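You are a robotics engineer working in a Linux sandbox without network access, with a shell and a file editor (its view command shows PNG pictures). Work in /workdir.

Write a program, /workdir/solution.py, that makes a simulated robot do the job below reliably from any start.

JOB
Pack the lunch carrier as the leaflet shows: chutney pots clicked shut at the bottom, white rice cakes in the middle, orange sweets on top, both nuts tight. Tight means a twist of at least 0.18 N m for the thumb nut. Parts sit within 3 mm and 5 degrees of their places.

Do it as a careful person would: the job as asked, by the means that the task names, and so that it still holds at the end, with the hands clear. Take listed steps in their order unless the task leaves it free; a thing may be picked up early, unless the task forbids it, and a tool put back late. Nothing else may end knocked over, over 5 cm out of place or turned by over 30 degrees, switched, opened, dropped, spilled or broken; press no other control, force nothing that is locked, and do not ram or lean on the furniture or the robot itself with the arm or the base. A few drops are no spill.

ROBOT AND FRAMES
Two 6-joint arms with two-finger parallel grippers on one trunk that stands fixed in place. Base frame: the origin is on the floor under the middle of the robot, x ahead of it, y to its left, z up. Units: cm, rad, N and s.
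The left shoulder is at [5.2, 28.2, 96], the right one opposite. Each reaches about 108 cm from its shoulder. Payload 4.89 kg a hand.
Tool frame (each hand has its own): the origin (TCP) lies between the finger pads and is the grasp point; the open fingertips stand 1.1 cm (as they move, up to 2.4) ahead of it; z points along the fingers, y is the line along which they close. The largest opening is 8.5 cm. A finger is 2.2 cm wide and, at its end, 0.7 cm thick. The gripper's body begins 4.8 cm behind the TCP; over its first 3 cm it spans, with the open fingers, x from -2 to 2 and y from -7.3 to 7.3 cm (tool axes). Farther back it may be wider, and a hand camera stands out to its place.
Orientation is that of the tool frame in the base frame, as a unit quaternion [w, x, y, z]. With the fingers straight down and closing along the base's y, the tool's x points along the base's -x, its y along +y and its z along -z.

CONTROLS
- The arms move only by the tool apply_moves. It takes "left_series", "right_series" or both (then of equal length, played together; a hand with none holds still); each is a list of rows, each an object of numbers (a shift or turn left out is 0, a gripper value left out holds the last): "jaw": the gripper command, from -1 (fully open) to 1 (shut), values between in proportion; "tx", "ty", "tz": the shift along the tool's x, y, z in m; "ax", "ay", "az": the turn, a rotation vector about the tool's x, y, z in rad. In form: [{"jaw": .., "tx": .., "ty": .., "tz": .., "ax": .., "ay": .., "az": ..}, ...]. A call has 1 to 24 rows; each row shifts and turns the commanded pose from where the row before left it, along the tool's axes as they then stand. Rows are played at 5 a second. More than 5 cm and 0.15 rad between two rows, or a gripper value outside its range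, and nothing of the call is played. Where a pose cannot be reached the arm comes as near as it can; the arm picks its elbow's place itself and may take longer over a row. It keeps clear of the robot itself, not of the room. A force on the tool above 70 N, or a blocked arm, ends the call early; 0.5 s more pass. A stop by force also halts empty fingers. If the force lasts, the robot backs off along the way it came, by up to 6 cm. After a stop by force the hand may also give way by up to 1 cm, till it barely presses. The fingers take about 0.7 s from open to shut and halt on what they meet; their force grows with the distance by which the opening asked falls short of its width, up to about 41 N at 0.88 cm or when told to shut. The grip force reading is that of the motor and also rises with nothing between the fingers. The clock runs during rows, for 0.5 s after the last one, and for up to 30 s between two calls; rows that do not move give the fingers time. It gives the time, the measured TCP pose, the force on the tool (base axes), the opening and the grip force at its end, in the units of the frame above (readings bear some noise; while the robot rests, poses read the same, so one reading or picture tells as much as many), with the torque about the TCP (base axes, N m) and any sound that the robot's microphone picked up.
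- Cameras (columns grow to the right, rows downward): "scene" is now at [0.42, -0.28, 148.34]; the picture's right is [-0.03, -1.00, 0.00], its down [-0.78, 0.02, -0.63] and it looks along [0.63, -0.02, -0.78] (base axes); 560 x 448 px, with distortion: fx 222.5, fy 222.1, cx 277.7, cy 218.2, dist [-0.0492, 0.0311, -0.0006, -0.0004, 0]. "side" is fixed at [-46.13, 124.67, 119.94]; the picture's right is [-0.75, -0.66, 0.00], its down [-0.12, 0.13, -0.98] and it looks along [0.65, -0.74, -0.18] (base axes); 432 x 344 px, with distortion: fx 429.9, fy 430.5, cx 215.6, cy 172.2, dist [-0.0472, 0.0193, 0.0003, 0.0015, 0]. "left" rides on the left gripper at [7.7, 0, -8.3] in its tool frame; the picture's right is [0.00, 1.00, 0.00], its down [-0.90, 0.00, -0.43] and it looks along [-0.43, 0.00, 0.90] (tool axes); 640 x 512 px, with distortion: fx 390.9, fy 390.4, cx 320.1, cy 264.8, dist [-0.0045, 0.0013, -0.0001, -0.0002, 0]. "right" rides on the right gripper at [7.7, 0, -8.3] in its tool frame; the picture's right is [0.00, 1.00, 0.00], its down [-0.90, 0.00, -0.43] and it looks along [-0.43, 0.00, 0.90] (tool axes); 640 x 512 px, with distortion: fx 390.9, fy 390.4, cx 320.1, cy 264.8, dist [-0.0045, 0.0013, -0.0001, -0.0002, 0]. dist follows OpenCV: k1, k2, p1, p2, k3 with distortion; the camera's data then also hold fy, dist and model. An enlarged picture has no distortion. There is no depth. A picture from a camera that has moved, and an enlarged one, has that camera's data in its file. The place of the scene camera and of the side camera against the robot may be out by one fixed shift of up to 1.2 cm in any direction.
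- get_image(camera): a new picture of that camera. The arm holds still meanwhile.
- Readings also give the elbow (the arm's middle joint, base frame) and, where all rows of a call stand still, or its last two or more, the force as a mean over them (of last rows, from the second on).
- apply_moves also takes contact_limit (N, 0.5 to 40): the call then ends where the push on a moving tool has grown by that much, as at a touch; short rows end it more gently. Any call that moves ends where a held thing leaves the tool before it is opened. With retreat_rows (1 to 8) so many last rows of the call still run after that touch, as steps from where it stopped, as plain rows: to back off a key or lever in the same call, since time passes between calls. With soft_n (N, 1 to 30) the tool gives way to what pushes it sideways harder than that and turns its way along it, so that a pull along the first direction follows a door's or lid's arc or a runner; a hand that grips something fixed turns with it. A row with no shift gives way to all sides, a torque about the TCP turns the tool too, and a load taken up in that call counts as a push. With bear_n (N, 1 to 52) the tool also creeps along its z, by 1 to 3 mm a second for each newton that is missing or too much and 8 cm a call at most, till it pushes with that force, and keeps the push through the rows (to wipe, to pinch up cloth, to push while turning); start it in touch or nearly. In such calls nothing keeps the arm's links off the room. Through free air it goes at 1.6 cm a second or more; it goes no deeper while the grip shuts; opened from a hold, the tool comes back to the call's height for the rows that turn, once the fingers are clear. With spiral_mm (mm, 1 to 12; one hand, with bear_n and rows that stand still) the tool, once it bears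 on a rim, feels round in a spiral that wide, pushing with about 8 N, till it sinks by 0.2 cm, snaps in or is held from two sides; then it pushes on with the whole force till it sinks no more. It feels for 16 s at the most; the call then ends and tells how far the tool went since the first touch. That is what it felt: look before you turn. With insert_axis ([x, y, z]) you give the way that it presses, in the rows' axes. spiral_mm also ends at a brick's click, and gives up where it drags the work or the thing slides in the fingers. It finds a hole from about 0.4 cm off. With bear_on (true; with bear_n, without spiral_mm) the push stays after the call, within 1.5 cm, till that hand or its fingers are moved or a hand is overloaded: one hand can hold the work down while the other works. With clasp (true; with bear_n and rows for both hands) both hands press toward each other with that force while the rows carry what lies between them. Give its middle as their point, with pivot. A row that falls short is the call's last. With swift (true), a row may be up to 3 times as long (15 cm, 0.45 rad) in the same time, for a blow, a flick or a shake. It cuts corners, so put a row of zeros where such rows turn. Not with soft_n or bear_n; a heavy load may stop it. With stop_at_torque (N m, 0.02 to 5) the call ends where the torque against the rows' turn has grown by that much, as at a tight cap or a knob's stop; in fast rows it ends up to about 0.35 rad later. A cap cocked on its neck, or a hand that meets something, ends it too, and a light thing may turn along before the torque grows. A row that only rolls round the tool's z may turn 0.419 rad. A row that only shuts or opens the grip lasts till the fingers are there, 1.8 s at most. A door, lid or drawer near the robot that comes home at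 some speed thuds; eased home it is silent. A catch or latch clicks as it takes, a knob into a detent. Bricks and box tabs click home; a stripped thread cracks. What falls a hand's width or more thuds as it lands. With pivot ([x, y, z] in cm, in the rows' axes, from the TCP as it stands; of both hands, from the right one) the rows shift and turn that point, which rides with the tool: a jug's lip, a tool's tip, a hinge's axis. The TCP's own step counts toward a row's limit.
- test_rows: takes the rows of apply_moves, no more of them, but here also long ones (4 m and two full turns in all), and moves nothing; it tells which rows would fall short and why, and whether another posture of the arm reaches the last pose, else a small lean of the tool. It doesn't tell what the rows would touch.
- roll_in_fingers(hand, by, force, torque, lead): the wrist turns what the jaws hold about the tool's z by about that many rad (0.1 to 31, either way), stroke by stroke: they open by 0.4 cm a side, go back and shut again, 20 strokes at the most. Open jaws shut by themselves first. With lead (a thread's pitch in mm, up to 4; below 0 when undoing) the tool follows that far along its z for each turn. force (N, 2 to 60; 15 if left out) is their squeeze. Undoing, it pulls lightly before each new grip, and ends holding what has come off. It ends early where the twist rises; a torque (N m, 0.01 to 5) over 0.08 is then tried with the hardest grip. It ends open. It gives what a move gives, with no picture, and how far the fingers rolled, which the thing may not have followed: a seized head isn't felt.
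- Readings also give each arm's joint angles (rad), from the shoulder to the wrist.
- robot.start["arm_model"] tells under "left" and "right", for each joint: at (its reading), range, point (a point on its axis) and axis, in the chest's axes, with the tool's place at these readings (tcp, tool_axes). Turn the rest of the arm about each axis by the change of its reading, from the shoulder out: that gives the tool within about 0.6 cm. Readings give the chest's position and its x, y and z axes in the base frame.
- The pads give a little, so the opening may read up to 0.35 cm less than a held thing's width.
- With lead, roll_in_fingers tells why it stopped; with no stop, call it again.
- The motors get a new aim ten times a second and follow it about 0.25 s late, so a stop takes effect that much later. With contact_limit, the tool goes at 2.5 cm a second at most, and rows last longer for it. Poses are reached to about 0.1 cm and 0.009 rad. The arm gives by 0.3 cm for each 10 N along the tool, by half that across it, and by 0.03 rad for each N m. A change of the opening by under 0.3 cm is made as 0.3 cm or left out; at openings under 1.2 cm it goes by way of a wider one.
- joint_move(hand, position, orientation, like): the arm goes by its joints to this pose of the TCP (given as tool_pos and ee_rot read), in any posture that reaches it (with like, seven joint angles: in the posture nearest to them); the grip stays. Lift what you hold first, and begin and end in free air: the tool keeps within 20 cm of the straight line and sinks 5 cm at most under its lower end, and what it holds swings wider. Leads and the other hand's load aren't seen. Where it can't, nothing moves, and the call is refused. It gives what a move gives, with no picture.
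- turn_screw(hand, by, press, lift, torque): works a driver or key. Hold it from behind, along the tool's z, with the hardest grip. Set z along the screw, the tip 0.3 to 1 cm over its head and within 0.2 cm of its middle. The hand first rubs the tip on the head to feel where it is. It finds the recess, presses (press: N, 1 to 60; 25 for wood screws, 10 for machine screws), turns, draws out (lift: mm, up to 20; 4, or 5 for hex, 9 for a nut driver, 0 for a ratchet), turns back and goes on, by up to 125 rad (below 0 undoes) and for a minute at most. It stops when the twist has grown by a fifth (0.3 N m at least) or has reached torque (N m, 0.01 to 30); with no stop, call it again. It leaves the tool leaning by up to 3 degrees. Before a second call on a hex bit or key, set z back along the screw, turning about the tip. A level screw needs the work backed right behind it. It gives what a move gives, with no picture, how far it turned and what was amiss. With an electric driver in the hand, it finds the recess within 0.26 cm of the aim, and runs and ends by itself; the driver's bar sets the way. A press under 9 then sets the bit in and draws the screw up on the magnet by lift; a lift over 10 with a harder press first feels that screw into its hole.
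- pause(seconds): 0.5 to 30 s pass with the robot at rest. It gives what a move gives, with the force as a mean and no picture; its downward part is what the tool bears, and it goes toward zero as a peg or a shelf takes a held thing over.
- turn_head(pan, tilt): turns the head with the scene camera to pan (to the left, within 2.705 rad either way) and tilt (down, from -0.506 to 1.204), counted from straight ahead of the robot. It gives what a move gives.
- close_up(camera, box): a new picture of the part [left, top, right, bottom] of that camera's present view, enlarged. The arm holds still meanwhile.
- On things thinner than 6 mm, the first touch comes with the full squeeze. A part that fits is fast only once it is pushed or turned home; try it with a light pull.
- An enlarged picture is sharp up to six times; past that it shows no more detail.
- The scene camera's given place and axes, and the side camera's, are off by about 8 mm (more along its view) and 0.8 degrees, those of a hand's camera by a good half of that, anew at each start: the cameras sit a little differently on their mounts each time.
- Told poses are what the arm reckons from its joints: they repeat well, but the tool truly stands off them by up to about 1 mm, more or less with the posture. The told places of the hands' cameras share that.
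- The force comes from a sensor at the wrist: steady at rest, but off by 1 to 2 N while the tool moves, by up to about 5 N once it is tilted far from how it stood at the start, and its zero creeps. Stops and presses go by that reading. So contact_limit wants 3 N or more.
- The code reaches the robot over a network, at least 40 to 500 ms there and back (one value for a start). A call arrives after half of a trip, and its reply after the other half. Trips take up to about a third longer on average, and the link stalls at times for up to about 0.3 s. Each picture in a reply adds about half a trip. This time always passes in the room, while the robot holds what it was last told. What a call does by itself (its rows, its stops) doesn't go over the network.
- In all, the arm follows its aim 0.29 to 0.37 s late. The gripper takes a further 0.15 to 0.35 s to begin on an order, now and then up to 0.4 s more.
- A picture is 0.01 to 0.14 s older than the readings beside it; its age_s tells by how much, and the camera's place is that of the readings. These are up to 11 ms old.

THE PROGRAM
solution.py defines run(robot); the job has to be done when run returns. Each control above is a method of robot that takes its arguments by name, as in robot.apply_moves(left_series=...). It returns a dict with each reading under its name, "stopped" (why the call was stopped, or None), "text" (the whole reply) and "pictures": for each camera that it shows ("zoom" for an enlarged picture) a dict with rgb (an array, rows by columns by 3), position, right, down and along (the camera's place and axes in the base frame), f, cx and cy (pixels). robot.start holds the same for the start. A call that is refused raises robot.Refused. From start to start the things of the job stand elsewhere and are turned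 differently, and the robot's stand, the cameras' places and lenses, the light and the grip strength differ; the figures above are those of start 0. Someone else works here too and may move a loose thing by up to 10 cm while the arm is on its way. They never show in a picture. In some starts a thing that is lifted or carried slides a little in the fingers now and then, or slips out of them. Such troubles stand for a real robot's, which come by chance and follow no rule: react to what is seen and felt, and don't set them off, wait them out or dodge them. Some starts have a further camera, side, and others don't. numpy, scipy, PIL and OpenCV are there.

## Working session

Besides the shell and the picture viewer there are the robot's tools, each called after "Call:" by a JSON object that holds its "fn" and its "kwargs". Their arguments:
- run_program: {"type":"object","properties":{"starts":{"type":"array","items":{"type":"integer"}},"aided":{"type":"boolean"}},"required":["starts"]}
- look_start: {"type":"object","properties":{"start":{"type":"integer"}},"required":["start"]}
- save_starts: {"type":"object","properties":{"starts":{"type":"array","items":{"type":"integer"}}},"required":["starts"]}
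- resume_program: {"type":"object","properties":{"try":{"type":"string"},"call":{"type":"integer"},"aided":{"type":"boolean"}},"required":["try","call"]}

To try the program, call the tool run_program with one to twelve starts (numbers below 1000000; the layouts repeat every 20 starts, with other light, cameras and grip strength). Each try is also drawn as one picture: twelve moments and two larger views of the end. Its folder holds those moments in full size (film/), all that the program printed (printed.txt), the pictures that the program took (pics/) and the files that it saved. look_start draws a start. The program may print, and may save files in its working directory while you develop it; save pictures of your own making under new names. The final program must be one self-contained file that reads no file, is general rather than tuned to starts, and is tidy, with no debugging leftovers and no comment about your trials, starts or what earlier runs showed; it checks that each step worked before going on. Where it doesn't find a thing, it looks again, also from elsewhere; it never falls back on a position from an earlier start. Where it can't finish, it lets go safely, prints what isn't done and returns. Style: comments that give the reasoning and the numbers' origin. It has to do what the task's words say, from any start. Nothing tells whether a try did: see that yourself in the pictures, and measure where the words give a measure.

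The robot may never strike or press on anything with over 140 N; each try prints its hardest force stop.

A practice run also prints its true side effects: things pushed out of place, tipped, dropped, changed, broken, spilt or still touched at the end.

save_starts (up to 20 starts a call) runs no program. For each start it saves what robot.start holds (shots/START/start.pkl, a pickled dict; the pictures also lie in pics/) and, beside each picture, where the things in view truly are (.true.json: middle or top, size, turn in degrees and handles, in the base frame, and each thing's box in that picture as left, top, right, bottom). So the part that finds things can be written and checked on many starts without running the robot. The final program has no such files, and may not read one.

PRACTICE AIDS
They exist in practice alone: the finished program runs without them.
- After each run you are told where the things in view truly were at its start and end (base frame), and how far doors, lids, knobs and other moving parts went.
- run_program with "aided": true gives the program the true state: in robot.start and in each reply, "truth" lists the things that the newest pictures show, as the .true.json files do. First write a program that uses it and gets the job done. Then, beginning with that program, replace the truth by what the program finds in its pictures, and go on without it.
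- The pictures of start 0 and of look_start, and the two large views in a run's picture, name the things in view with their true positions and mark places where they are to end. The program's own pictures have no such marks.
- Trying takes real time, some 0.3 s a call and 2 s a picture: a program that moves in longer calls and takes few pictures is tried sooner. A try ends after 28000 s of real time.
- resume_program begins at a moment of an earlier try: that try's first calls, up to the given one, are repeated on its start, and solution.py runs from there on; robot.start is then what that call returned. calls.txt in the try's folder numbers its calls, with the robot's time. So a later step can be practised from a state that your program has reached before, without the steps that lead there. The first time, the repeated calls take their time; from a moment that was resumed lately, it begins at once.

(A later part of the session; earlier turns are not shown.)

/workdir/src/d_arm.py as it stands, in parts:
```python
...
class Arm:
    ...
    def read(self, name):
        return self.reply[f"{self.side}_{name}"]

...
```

Call:
{"fn": "run_program", "kwargs": {"starts": [11,12,13,14,15,16,17,18,19], "aided": true}}

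```text
start 11: the program ran to its end; ended at 80 s after 55 calls; force stops 0; side effects: none; picture: runs/014_start11/film.png
truly, at the start (base frame, cm): carrier frame middle [76.4, 0.5, 81.5], turned -49.0 degrees; lunch tin middle [65.1, -11.8, 76.2], turned 129.0 degrees; lunch tin middle [47.6, 2.4, 76.2], turned -67.0 degrees; lunch tin middle [61.8, 14.4, 76.2], turned -49.0 degrees; carrier lid middle [106.3, -11.2, 75.2], turned -41.0 degrees; carrier handle middle [79.3, 13.7, 76.6], turned -47.0 degrees; chutney pot middle [76.4, -23.9, 75.7], turned 136.0 degrees; rice cake middle [82.2, -29.3, 75.6], turned 136.0 degrees; sweet ball middle [87.9, -34.8, 76.0], turned 136.0 degrees; chutney pot middle [83.4, -15.9, 75.7], turned -54.0 degrees; rice cake middle [88.4, -24.8, 75.6], turned -58.0 degrees; sweet ball middle [96.0, -27.9, 76.0], turned -31.0 degrees; pot lid middle [86.6, -8.3, 74.6], turned 139.0 degrees; thumb nut middle [63.7, 28.2, 74.9], turned 99.0 degrees; pot lid middle [94.2, -4.1, 74.6], turned 21.0 degrees; thumb nut middle [68.1, 22.7, 74.9], turned 124.0 degrees
truly, at the end (base frame, cm): carrier frame middle [76.4, 0.5, 81.5], turned -49.0 degrees; lunch tin middle [65.1, -11.8, 76.2], turned 129.0 degrees; lunch tin middle [47.6, 2.4, 76.2], turned -67.0 degrees; lunch tin middle [61.8, 14.4, 76.2], turned -49.0 degrees; carrier lid middle [106.3, -11.2, 75.2], turned -41.0 degrees; carrier handle middle [79.3, 13.7, 76.6], turned -47.0 degrees; chutney pot middle [76.4, -23.9, 75.7], turned 136.0 degrees; rice cake middle [82.2, -29.3, 75.6], turned 136.0 degrees; sweet ball middle [87.9, -34.8, 76.0], turned 136.0 degrees; chutney pot middle [83.4, -15.9, 75.7], turned -54.0 degrees; rice cake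 middle [88.4, -24.8, 75.6], turned -58.0 degrees; sweet ball middle [96.0, -27.9, 76.0], turned -31.0 degrees; pot lid middle [86.6, -8.3, 74.6], turned 139.0 degrees; thumb nut middle [63.7, 28.2, 74.9], turned 99.0 degrees; pot lid middle [94.2, -4.1, 74.6], turned 21.0 degrees; thumb nut middle [68.1, 22.7, 74.9], turned 124.0 degrees
((82.0, 3.814697265625e-06), (60.81117630004883, 72.12489318847656), 45.0)
high out of reach [ 75.76   4.94 108.51] [ 75.96828933   1.06355715 108.83071008]
high out of reach [ 79.51  -7.79 108.91] [ 77.66914101  -4.33085518 108.83071008]

start 12: the program ran to its end; ended at 106 s after 55 calls; force stops 0; side effects: none; picture: runs/014_start12/film.png
truly, at the start (base frame, cm): carrier frame middle [63.5, -3.3, 81.5], turned -55.0 degrees; lunch tin middle [52.9, -16.5, 76.2], turned -50.0 degrees; lunch tin middle [39.0, -3.0, 76.2], turned -46.0 degrees; lunch tin middle [51.8, 12.8, 76.2], turned 135.0 degrees; carrier lid middle [89.1, -19.8, 75.2], turned -45.0 degrees; carrier handle middle [72.6, 1.7, 76.6], turned -44.0 degrees; chutney pot middle [65.1, -26.7, 75.7], turned -81.0 degrees; rice cake middle [72.1, -33.6, 75.6], turned 135.0 degrees; sweet ball middle [77.6, -39.2, 76.0], turned 135.0 degrees; chutney pot middle [73.6, -20.0, 75.7], turned -73.0 degrees; rice cake middle [77.7, -28.0, 75.6], turned 135.0 degrees; sweet ball middle [86.4, -33.1, 76.0], turned -95.0 degrees; pot lid middle [76.0, -13.1, 74.6], turned 135.0 degrees; thumb nut middle [68.0, 27.4, 74.9], turned -173.0 degrees; pot lid middle [82.2, -8.7, 74.6], turned 124.0 degrees; thumb nut middle [57.6, 25.8, 74.9], turned 127.0 degrees
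truly, at the end (base frame, cm): carrier frame middle [63.5, -3.3, 81.5], turned -55.0 degrees; lunch tin middle [52.9, -16.5, 76.2], turned -50.0 degrees; lunch tin middle [39.0, -3.0, 76.2], turned -46.0 degrees; lunch tin middle [51.8, 12.8, 76.2], turned 135.0 degrees; carrier lid middle [89.1, -19.8, 75.2], turned -45.0 degrees; carrier handle middle [72.6, 1.7, 76.6], turned -44.0 degrees; chutney pot middle [65.1, -26.7, 75.7], turned -81.0 degrees; rice cake middle [72.1, -33.6, 75.6], turned 135.0 degrees; sweet ball middle [77.6, -39.2, 76.0], turned 135.0 degrees; chutney pot middle [73.6, -20.0, 75.7], turned -73.0 degrees; rice cake middle [77.7, -28.0, 75.6], turned 135.0 degrees; sweet ball middle [86.4, -33.1, 76.0], turned -95.0 degrees; pot lid middle [76.0, -13.1, 74.6], turned 135.0 degrees; thumb nut middle [68.0, 27.4, 74.9], turned -173.0 degrees; pot lid middle [82.2, -8.7, 74.6], turned 124.0 degrees; thumb nut middle [57.6, 25.8, 74.9], turned 127.0 degrees
((70.0, -4.000003814697266), (60.81118392944336, 72.12489318847656), 45.0)

start 13: the program ran to its end; ended at 77 s after 55 calls; force stops 0; side effects: none; picture: runs/014_start13/film.png
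truly, at the start (base frame, cm): carrier frame middle [67.9, 13.2, 81.5], turned -51.0 degrees; lunch tin middle [54.5, 4.8, 76.2], turned -52.0 degrees; lunch tin middle [40.0, 17.0, 76.2], turned 31.0 degrees; lunch tin middle [54.4, 27.6, 76.2], turned -45.0 degrees; carrier lid middle [93.1, -3.4, 75.2], turned -48.0 degrees; carrier handle middle [76.5, 20.7, 76.6], turned -45.0 degrees; chutney pot middle [68.3, -10.6, 75.7], turned 17.0 degrees; rice cake middle [73.1, -15.1, 75.6], turned 133.0 degrees; sweet ball middle [80.4, -22.1, 76.0], turned -170.0 degrees; chutney pot middle [73.5, -3.9, 75.7], turned 133.0 degrees; rice cake middle [78.9, -9.6, 75.6], turned 133.0 degrees; sweet ball middle [84.3, -15.4, 76.0], turned 133.0 degrees; pot lid middle [78.7, 4.7, 74.6], turned 130.0 degrees; thumb nut middle [69.4, 45.5, 74.9], turned -172.0 degrees; pot lid middle [85.2, 8.1, 74.6], turned 117.0 degrees; thumb nut middle [59.8, 36.5, 74.9], turned 23.0 degrees
truly, at the end (base frame, cm): carrier frame middle [67.9, 13.2, 81.5], turned -51.0 degrees; lunch tin middle [54.5, 4.8, 76.2], turned -52.0 degrees; lunch tin middle [40.0, 17.0, 76.2], turned 31.0 degrees; lunch tin middle [54.4, 27.6, 76.2], turned -45.0 degrees; carrier lid middle [93.1, -3.4, 75.2], turned -48.0 degrees; carrier handle middle [76.5, 20.7, 76.6], turned -45.0 degrees; chutney pot middle [68.3, -10.6, 75.7], turned 17.0 degrees; rice cake middle [73.1, -15.1, 75.6], turned 133.0 degrees; sweet ball middle [80.4, -22.1, 76.0], turned -170.0 degrees; chutney pot middle [73.5, -3.9, 75.7], turned 133.0 degrees; rice cake middle [78.9, -9.6, 75.6], turned 133.0 degrees; sweet ball middle [84.3, -15.4, 76.0], turned 133.0 degrees; pot lid middle [78.7, 4.7, 74.6], turned 130.0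 degrees; thumb nut middle [69.4, 45.5, 74.9], turned -172.0 degrees; pot lid middle [85.2, 8.1, 74.6], turned 117.0 degrees; thumb nut middle [59.8, 36.5, 74.9], turned 23.0 degrees
((77.75000762939453, 15.249996185302734), (63.639610290527344, 74.24620819091797), 45.0)
high out of reach [ 79.38   0.78 109.2 ] [ 73.41914863  10.91913719 108.83071008]
high out of reach [ 65.78   8.83 109.3 ] [ 54.70817065  16.05399042 109.34298461]

start 14: the program ran to its end; ended at 85 s after 55 calls; force stops 0; side effects: none; picture: runs/014_start14/film.png
truly, at the start (base frame, cm): carrier frame middle [64.1, 9.2, 81.5], turned -40.0 degrees; lunch tin middle [53.2, -2.1, 76.2], turned -43.0 degrees; lunch tin middle [37.4, 13.1, 76.2], turned -41.0 degrees; lunch tin middle [52.3, 27.0, 76.2], turned -54.0 degrees; carrier lid middle [88.6, -6.0, 75.2], turned -33.0 degrees; carrier handle middle [72.4, 18.9, 76.6], turned -43.0 degrees; chutney pot middle [61.6, -15.1, 75.7], turned -53.0 degrees; rice cake middle [68.8, -20.1, 75.6], turned 132.0 degrees; sweet ball middle [65.6, -27.0, 75.7], turned -76.0 degrees; chutney pot middle [69.9, -6.4, 75.7], turned 61.0 degrees; rice cake middle [74.7, -14.7, 75.6], turned 132.0 degrees; sweet ball middle [78.2, -22.2, 76.0], turned -33.0 degrees; pot lid middle [75.6, 0.7, 74.6], turned -132.0 degrees; thumb nut middle [60.7, 44.9, 74.9], turned 27.0 degrees; pot lid middle [81.3, 6.1, 74.6], turned -142.0 degrees; thumb nut middle [65.0, 41.2, 74.9], turned 114.0 degrees
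truly, at the end (base frame, cm): carrier frame middle [64.1, 9.2, 81.5], turned -40.0 degrees; lunch tin middle [53.2, -2.1, 76.2], turned -43.0 degrees; lunch tin middle [37.4, 13.1, 76.2], turned -41.0 degrees; lunch tin middle [52.3, 27.0, 76.2], turned -54.0 degrees; carrier lid middle [88.6, -6.0, 75.2], turned -33.0 degrees; carrier handle middle [72.4, 18.9, 76.6], turned -43.0 degrees; chutney pot middle [61.6, -15.1, 75.7], turned -53.0 degrees; rice cake middle [68.8, -20.1, 75.6], turned 132.0 degrees; sweet ball middle [65.6, -27.0, 75.7], turned -76.0 degrees; chutney pot middle [69.9, -6.4, 75.7], turned 61.0 degrees; rice cake middle [74.7, -14.7, 75.6], turned 132.0 degrees; sweet ball middle [78.2, -22.2, 76.0], turned -33.0 degrees; pot lid middle [75.6, 0.7, 74.6], turned -132.0 degrees; thumb nut middle [60.7, 44.9, 74.9], turned 27.0 degrees; pot lid middle [81.3, 6.1, 74.6], turned -142.0 degrees; thumb nut middle [65.0, 41.2, 74.9], turned 114.0 degrees
((70.72631072998047, 9.852096557617188), (62.04869842529297, 71.53934478759766), 44.02897644042969)

start 15: the program ran to its end; ended at 93 s after 55 calls; force stops 0; side effects: none; picture: runs/014_start15/film.png
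truly, at the start (base frame, cm): carrier frame middle [68.9, 1.5, 81.5], turned -44.0 degrees; lunch tin middle [57.1, -11.5, 76.2], turned -55.0 degrees; lunch tin middle [43.4, 3.2, 76.2], turned -50.0 degrees; lunch tin middle [54.4, 13.4, 76.2], turned -45.0 degrees; carrier lid middle [94.5, -17.9, 75.2], turned -46.0 degrees; carrier handle middle [76.2, 6.9, 76.6], turned -45.0 degrees; chutney pot middle [68.2, -24.7, 75.7], turned -145.0 degrees; rice cake middle [72.7, -31.8, 75.6], turned 135.0 degrees; sweet ball middle [77.2, -39.7, 76.0], turned 24.0 degrees; chutney pot middle [72.8, -20.6, 75.7], turned 135.0 degrees; rice cake middle [78.4, -26.2, 75.6], turned 135.0 degrees; sweet ball middle [85.4, -33.1, 76.0], turned -129.0 degrees; pot lid middle [81.1, -9.4, 74.6], turned 137.0 degrees; thumb nut middle [60.9, 32.3, 74.9], turned 127.0 degrees; pot lid middle [88.0, -6.0, 74.6], turned 134.0 degrees; thumb nut middle [59.2, 24.5, 74.9], turned 85.0 degrees
truly, at the end (base frame, cm): carrier frame middle [68.9, 1.5, 81.5], turned -44.0 degrees; lunch tin middle [57.1, -11.5, 76.2], turned -55.0 degrees; lunch tin middle [43.4, 3.2, 76.2], turned -50.0 degrees; lunch tin middle [54.4, 13.4, 76.2], turned -45.0 degrees; carrier lid middle [94.5, -17.9, 75.2], turned -46.0 degrees; carrier handle middle [76.2, 6.9, 76.6], turned -45.0 degrees; chutney pot middle [68.2, -24.7, 75.7], turned -145.0 degrees; rice cake middle [72.7, -31.8, 75.6], turned 135.0 degrees; sweet ball middle [77.2, -39.7, 76.0], turned 24.0 degrees; chutney pot middle [72.8, -20.6, 75.7], turned 135.0 degrees; rice cake middle [78.4, -26.2, 75.6], turned 135.0 degrees; sweet ball middle [85.4, -33.1, 76.0], turned -129.0 degrees; pot lid middle [81.1, -9.4, 74.6],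 turned 137.0 degrees; thumb nut middle [60.9, 32.3, 74.9], turned 127.0 degrees; pot lid middle [88.0, -6.0, 74.6], turned 134.0 degrees; thumb nut middle [59.2, 24.5, 74.9], turned 85.0 degrees
((69.21723175048828, 25.806900024414062), (31.2251033782959, 28.484600067138672), 48.36646270751953)
high stopped in row 8 (left hand): the arm was blocked (hand on something outside); the commanded pose is now the measured one [ 60.19  48.53 107.82] [ 62.51474421  49.80690002 107.26493026]
high out of reach [ 70.43  12.23 109.35] [ 64.88637276  21.47604103 108.83071008]
high out of reach [ 66.28  14.48 109.24] [ 46.17539477  26.61089426 109.34298461]

start 16: the program ran to its end; ended at 83 s after 55 calls; force stops 0; side effects: none; picture: runs/014_start16/film.png
truly, at the start (base frame, cm): carrier frame middle [67.4, -0.1, 81.5], turned -50.0 degrees; lunch tin middle [58.2, -13.3, 76.2], turned -45.0 degrees; lunch tin middle [43.1, 0.9, 76.2], turned 127.0 degrees; lunch tin middle [53.3, 14.0, 76.2], turned -48.0 degrees; carrier lid middle [94.3, -17.2, 75.2], turned -44.0 degrees; carrier handle middle [73.5, 7.6, 76.6], turned -48.0 degrees; chutney pot middle [67.8, -28.1, 75.7], turned -98.0 degrees; rice cake middle [74.6, -30.7, 75.6], turned 139.0 degrees; sweet ball middle [78.9, -37.4, 76.0], turned -38.0 degrees; chutney pot middle [74.9, -16.9, 75.7], turned -8.0 degrees; rice cake middle [79.9, -24.7, 75.6], turned 139.0 degrees; sweet ball middle [88.1, -28.0, 76.0], turned 71.0 degrees; pot lid middle [79.7, -8.7, 74.6], turned 141.0 degrees; thumb nut middle [58.6, 26.1, 74.9], turned -136.0 degrees; pot lid middle [86.3, -3.6, 74.6], turned 151.0 degrees; thumb nut middle [68.9, 28.0, 74.9], turned 171.0 degrees
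truly, at the end (base frame, cm): carrier frame middle [67.4, -0.1, 81.5], turned -50.0 degrees; lunch tin middle [58.2, -13.3, 76.2], turned -45.0 degrees; lunch tin middle [43.1, 0.9, 76.2], turned 127.0 degrees; lunch tin middle [53.3, 14.0, 76.2], turned -48.0 degrees; carrier lid middle [94.3, -17.2, 75.2], turned -44.0 degrees; carrier handle middle [73.5, 7.6, 76.6], turned -48.0 degrees; chutney pot middle [67.8, -28.1, 75.7], turned -98.0 degrees; rice cake middle [74.6, -30.7, 75.6], turned 139.0 degrees; sweet ball middle [78.9, -37.4, 76.0], turned -38.0 degrees; chutney pot middle [74.9, -16.9, 75.7], turned -8.0 degrees; rice cake middle [79.9, -24.7, 75.6], turned 139.0 degrees; sweet ball middle [88.1, -28.0, 76.0], turned 71.0 degrees; pot lid middle [79.7, -8.7, 74.6], turned 141.0 degrees; thumb nut middle [58.6, 26.1, 74.9], turned -136.0 degrees; pot lid middle [86.3, -3.6, 74.6], turned 151.0 degrees; thumb nut middle [68.9, 28.0, 74.9], turned 171.0 degrees
((72.25000762939453, -0.75), (58.68986129760742, 69.29645538330078), 45.0)

start 17: the program ran to its end; ended at 90 s after 55 calls; force stops 0; side effects: none; picture: runs/014_start17/film.png
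truly, at the start (base frame, cm): carrier frame middle [77.1, -3.3, 81.5], turned -49.0 degrees; lunch tin middle [67.1, -15.8, 76.2], turned -54.0 degrees; lunch tin middle [53.0, -0.2, 76.2], turned -47.0 degrees; lunch tin middle [62.3, 11.7, 76.2], turned 139.0 degrees; carrier lid middle [102.6, -20.1, 75.2], turned -34.0 degrees; carrier handle middle [86.7, 4.3, 76.6], turned -40.0 degrees; chutney pot middle [78.7, -27.8, 75.7], turned -110.0 degrees; rice cake middle [83.1, -34.3, 75.6], turned 134.0 degrees; sweet ball middle [88.6, -39.9, 76.0], turned 134.0 degrees; chutney pot middle [83.2, -23.1, 75.7], turned 134.0 degrees; rice cake middle [88.8, -28.7, 75.6], turned 134.0 degrees; sweet ball middle [95.1, -36.6, 76.0], turned 115.0 degrees; pot lid middle [88.1, -11.9, 74.6], turned 142.0 degrees; thumb nut middle [71.0, 25.7, 74.9], turned 175.0 degrees; pot lid middle [95.5, -6.2, 74.6], turned 138.0 degrees; thumb nut middle [83.1, 26.1, 74.9], turned 79.0 degrees
truly, at the end (base frame, cm): carrier frame middle [77.1, -3.3, 81.5], turned -49.0 degrees; lunch tin middle [67.1, -15.8, 76.2], turned -54.0 degrees; lunch tin middle [53.0, -0.2, 76.2], turned -47.0 degrees; lunch tin middle [62.3, 11.7, 76.2], turned 139.0 degrees; carrier lid middle [102.6, -20.1, 75.2], turned -34.0 degrees; carrier handle middle [86.7, 4.3, 76.6], turned -40.0 degrees; chutney pot middle [78.7, -27.8, 75.7], turned -110.0 degrees; rice cake middle [83.1, -34.3, 75.6], turned 134.0 degrees; sweet ball middle [88.6, -39.9, 76.0], turned 134.0 degrees; chutney pot middle [83.2, -23.1, 75.7], turned 134.0 degrees; rice cake middle [88.8, -28.7, 75.6], turned 134.0 degrees; sweet ball middle [95.1, -36.6, 76.0], turned 115.0 degrees; pot lid middle [88.1, -11.9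, 74.6], turned 142.0 degrees; thumb nut middle [71.0, 25.7, 74.9], turned 175.0 degrees; pot lid middle [95.5, -6.2, 74.6], turned 138.0 degrees; thumb nut middle [83.1, 26.1, 74.9], turned 79.0 degrees
((84.14036560058594, -3.8678817749023438), (61.9826774597168, 72.39164733886719), 43.2642936706543)
high out of reach [ 77.56   9.79 107.88] [ 78.10865493  -2.80432844 108.83071008]
high out of reach [ 82.73 -13.29 109.03] [ 79.80950661  -8.19874077 108.83071008]

start 18: the program ran to its end; ended at 84 s after 55 calls; force stops 0; side effects: none; picture: runs/014_start18/film.png
truly, at the start (base frame, cm): carrier frame middle [72.3, -3.8, 81.5], turned -37.0 degrees; lunch tin middle [59.8, -15.4, 76.2], turned -50.0 degrees; lunch tin middle [41.9, -0.5, 76.2], turned -15.0 degrees; lunch tin middle [57.9, 9.1, 76.2], turned -45.0 degrees; carrier lid middle [95.6, -19.4, 75.2], turned -46.0 degrees; carrier handle middle [79.8, 3.4, 76.6], turned -45.0 degrees; chutney pot middle [71.0, -27.5, 75.7], turned 132.0 degrees; rice cake middle [76.4, -33.3, 75.6], turned 132.0 degrees; sweet ball middle [80.4, -40.4, 76.0], turned -32.0 degrees; chutney pot middle [76.9, -22.1, 75.7], turned 132.0 degrees; rice cake middle [82.3, -27.9, 75.6], turned 132.0 degrees; sweet ball middle [88.7, -35.7, 76.0], turned 119.0 degrees; pot lid middle [83.6, -13.4, 74.6], turned 131.0 degrees; thumb nut middle [70.1, 24.0, 74.9], turned -51.0 degrees; pot lid middle [88.8, -8.4, 74.6], turned 131.0 degrees; thumb nut middle [68.5, 16.8, 74.9], turned 159.0 degrees
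truly, at the end (base frame, cm): carrier frame middle [72.3, -3.8, 81.5], turned -37.0 degrees; lunch tin middle [59.8, -15.4, 76.2], turned -50.0 degrees; lunch tin middle [41.9, -0.5, 76.2], turned -15.0 degrees; lunch tin middle [57.9, 9.1, 76.2], turned -45.0 degrees; carrier lid middle [95.6, -19.4, 75.2], turned -46.0 degrees; carrier handle middle [79.8, 3.4, 76.6], turned -45.0 degrees; chutney pot middle [71.0, -27.5, 75.7], turned 132.0 degrees; rice cake middle [76.4, -33.3, 75.6], turned 132.0 degrees; sweet ball middle [80.4, -40.4, 76.0], turned -32.0 degrees; chutney pot middle [76.9, -22.1, 75.7], turned 132.0 degrees; rice cake middle [82.3, -27.9, 75.6], turned 132.0 degrees; sweet ball middle [88.7, -35.7, 76.0], turned 119.0 degrees; pot lid middle [83.6, -13.4, 74.6], turned 131.0 degrees; thumb nut middle [70.1, 24.0, 74.9], turned -51.0 degrees; pot lid middle [88.8, -8.4, 74.6], turned 131.0 degrees; thumb nut middle [68.5, 16.8, 74.9], turned 159.0 degrees
((80.50000762939453, -2.5000076293945312), (60.81118392944336, 72.12489318847656), 45.0)
high out of reach [ 74.23   2.19 108.54] [ 74.46829696  -1.4364543  108.83071008]

start 19: the program ran to its end; ended at 87 s after 55 calls; force stops 0; side effects: none; picture: runs/014_start19/film.png
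truly, at the start (base frame, cm): carrier frame middle [63.1, -4.1, 81.5], turned -46.0 degrees; lunch tin middle [53.2, -15.5, 76.2], turned -50.0 degrees; lunch tin middle [39.6, -0.7, 76.2], turned -40.0 degrees; lunch tin middle [50.7, 11.6, 76.2], turned -47.0 degrees; carrier lid middle [88.4, -19.0, 75.2], turned -49.0 degrees; carrier handle middle [70.2, 4.1, 76.6], turned -56.0 degrees; chutney pot middle [58.6, -32.2, 75.3], turned -6.0 degrees; rice cake middle [69.4, -32.6, 75.6], turned 132.0 degrees; sweet ball middle [75.4, -40.0, 76.0], turned -114.0 degrees; chutney pot middle [70.0, -21.4, 75.7], turned 132.0 degrees; rice cake middle [75.3, -27.3, 75.6], turned 132.0 degrees; sweet ball middle [82.2, -32.9, 76.0], turned 147.0 degrees; pot lid middle [76.0, -13.1, 74.6], turned 135.0 degrees; thumb nut middle [63.4, 24.2, 74.9], turned 152.0 degrees; pot lid middle [79.2, -6.6, 74.6], turned 157.0 degrees; thumb nut middle [65.3, 17.1, 74.9], turned 164.0 degrees
truly, at the end (base frame, cm): carrier frame middle [63.1, -4.1, 81.5], turned -46.0 degrees; lunch tin middle [53.2, -15.5, 76.2], turned -50.0 degrees; lunch tin middle [39.6, -0.7, 76.2], turned -40.0 degrees; lunch tin middle [50.7, 11.6, 76.2], turned -47.0 degrees; carrier lid middle [88.4, -19.0, 75.2], turned -49.0 degrees; carrier handle middle [70.2, 4.1, 76.6], turned -56.0 degrees; chutney pot middle [58.6, -32.2, 75.3], turned -6.0 degrees; rice cake middle [69.4, -32.6, 75.6], turned 132.0 degrees; sweet ball middle [75.4, -40.0, 76.0], turned -114.0 degrees; chutney pot middle [70.0, -21.4, 75.7], turned 132.0 degrees; rice cake middle [75.3, -27.3, 75.6], turned 132.0 degrees; sweet ball middle [82.2, -32.9, 76.0], turned 147.0 degrees; pot lid middle [76.0, -13.1, 74.6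], turned 135.0 degrees; thumb nut middle [63.4, 24.2, 74.9], turned 152.0 degrees; pot lid middle [79.2, -6.6, 74.6], turned 157.0 degrees; thumb nut middle [65.3, 17.1, 74.9], turned 164.0 degrees
((72.5, -3.0000038146972656), (61.51828384399414, 72.83200073242188), 45.0)
```

```bash
cd /workdir && cat > dev/data.py <<'E'
import json,glob,pickle,numpy as np,cv2,os
def pic(f):
    j=json.load(open(f[:-4]+'.json')); j={k:(np.array(v) if isinstance(v,list) else v) for k,v in j.items()}
    j['rgb']=cv2.imread(f)[:,:,::-1].copy(); j['file']=f; return j
def folder(s): return glob.glob(f'runs/01[234]_start{s}')[0]
def survey(s):
    d=folder(s); rect,truth,log=pickle.load(open(d+'/log.pkl','rb'))
    fs=[f for f in sorted(glob.glob(d+'/pics/*.png')) if '/000_' not in f]
    return truth,pic(fs[0]),[(l,pic(f)) for l,f in zip(log,fs[1:])]
def lib(*names):
    g={}
    src=''.join(open(f).read() for f in sorted(glob.glob('src/*.py')))
    open('tmp/lib.py','w').write(src); exec(compile(src,'tmp/lib.py','exec'),g); g.pop('__doc__',None); return g
def mont(ims,cols,out='tmp/m.png'):
    h=max(i.shape[0] for i in ims); w=max(i.shape[1] for i in ims)
    W=np.zeros((h*((len(ims)+cols-1)//cols),w*cols,3),np.uint8)
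    for k,i in enumerate(ims):
        if i.ndim==2: i=np.dstack([i]*3)
        W[k//cols*h:k//cols*h+i.shape[0],k%cols*w:k%cols*w+i.shape[1]]=np.clip(i,0,255)
    cv2.imwrite(out,W[:,:,::-1])
E
cat > tmp/t.py <<'E'
import sys; sys.path.insert(0,'dev')
from data import *
ims=[]
for s in range(20):
    t,p,_=survey(s)
    X,Y=np.mgrid[150:10:-1.,80:-80:-1.]; P=np.dstack([X,Y,74+0*X])-p['position']
    z=P@p['along']; u=(p['cx']+p['f']*(P@p['right'])/z).astype('f4'); v=(p['cy']+p['f']*(P@p['down'])/z).astype('f4')
    im=cv2.remap(cv2.blur(p['rgb'],(3,3)),u,v,cv2.INTER_LINEAR).astype('f4')+5
    b=np.log(im[...,2]/im[...,0])
    ims+=[im*1.3,128+b*170]
mont(ims,10)
E
python3 tmp/t.py
```

```text
(no output)
```

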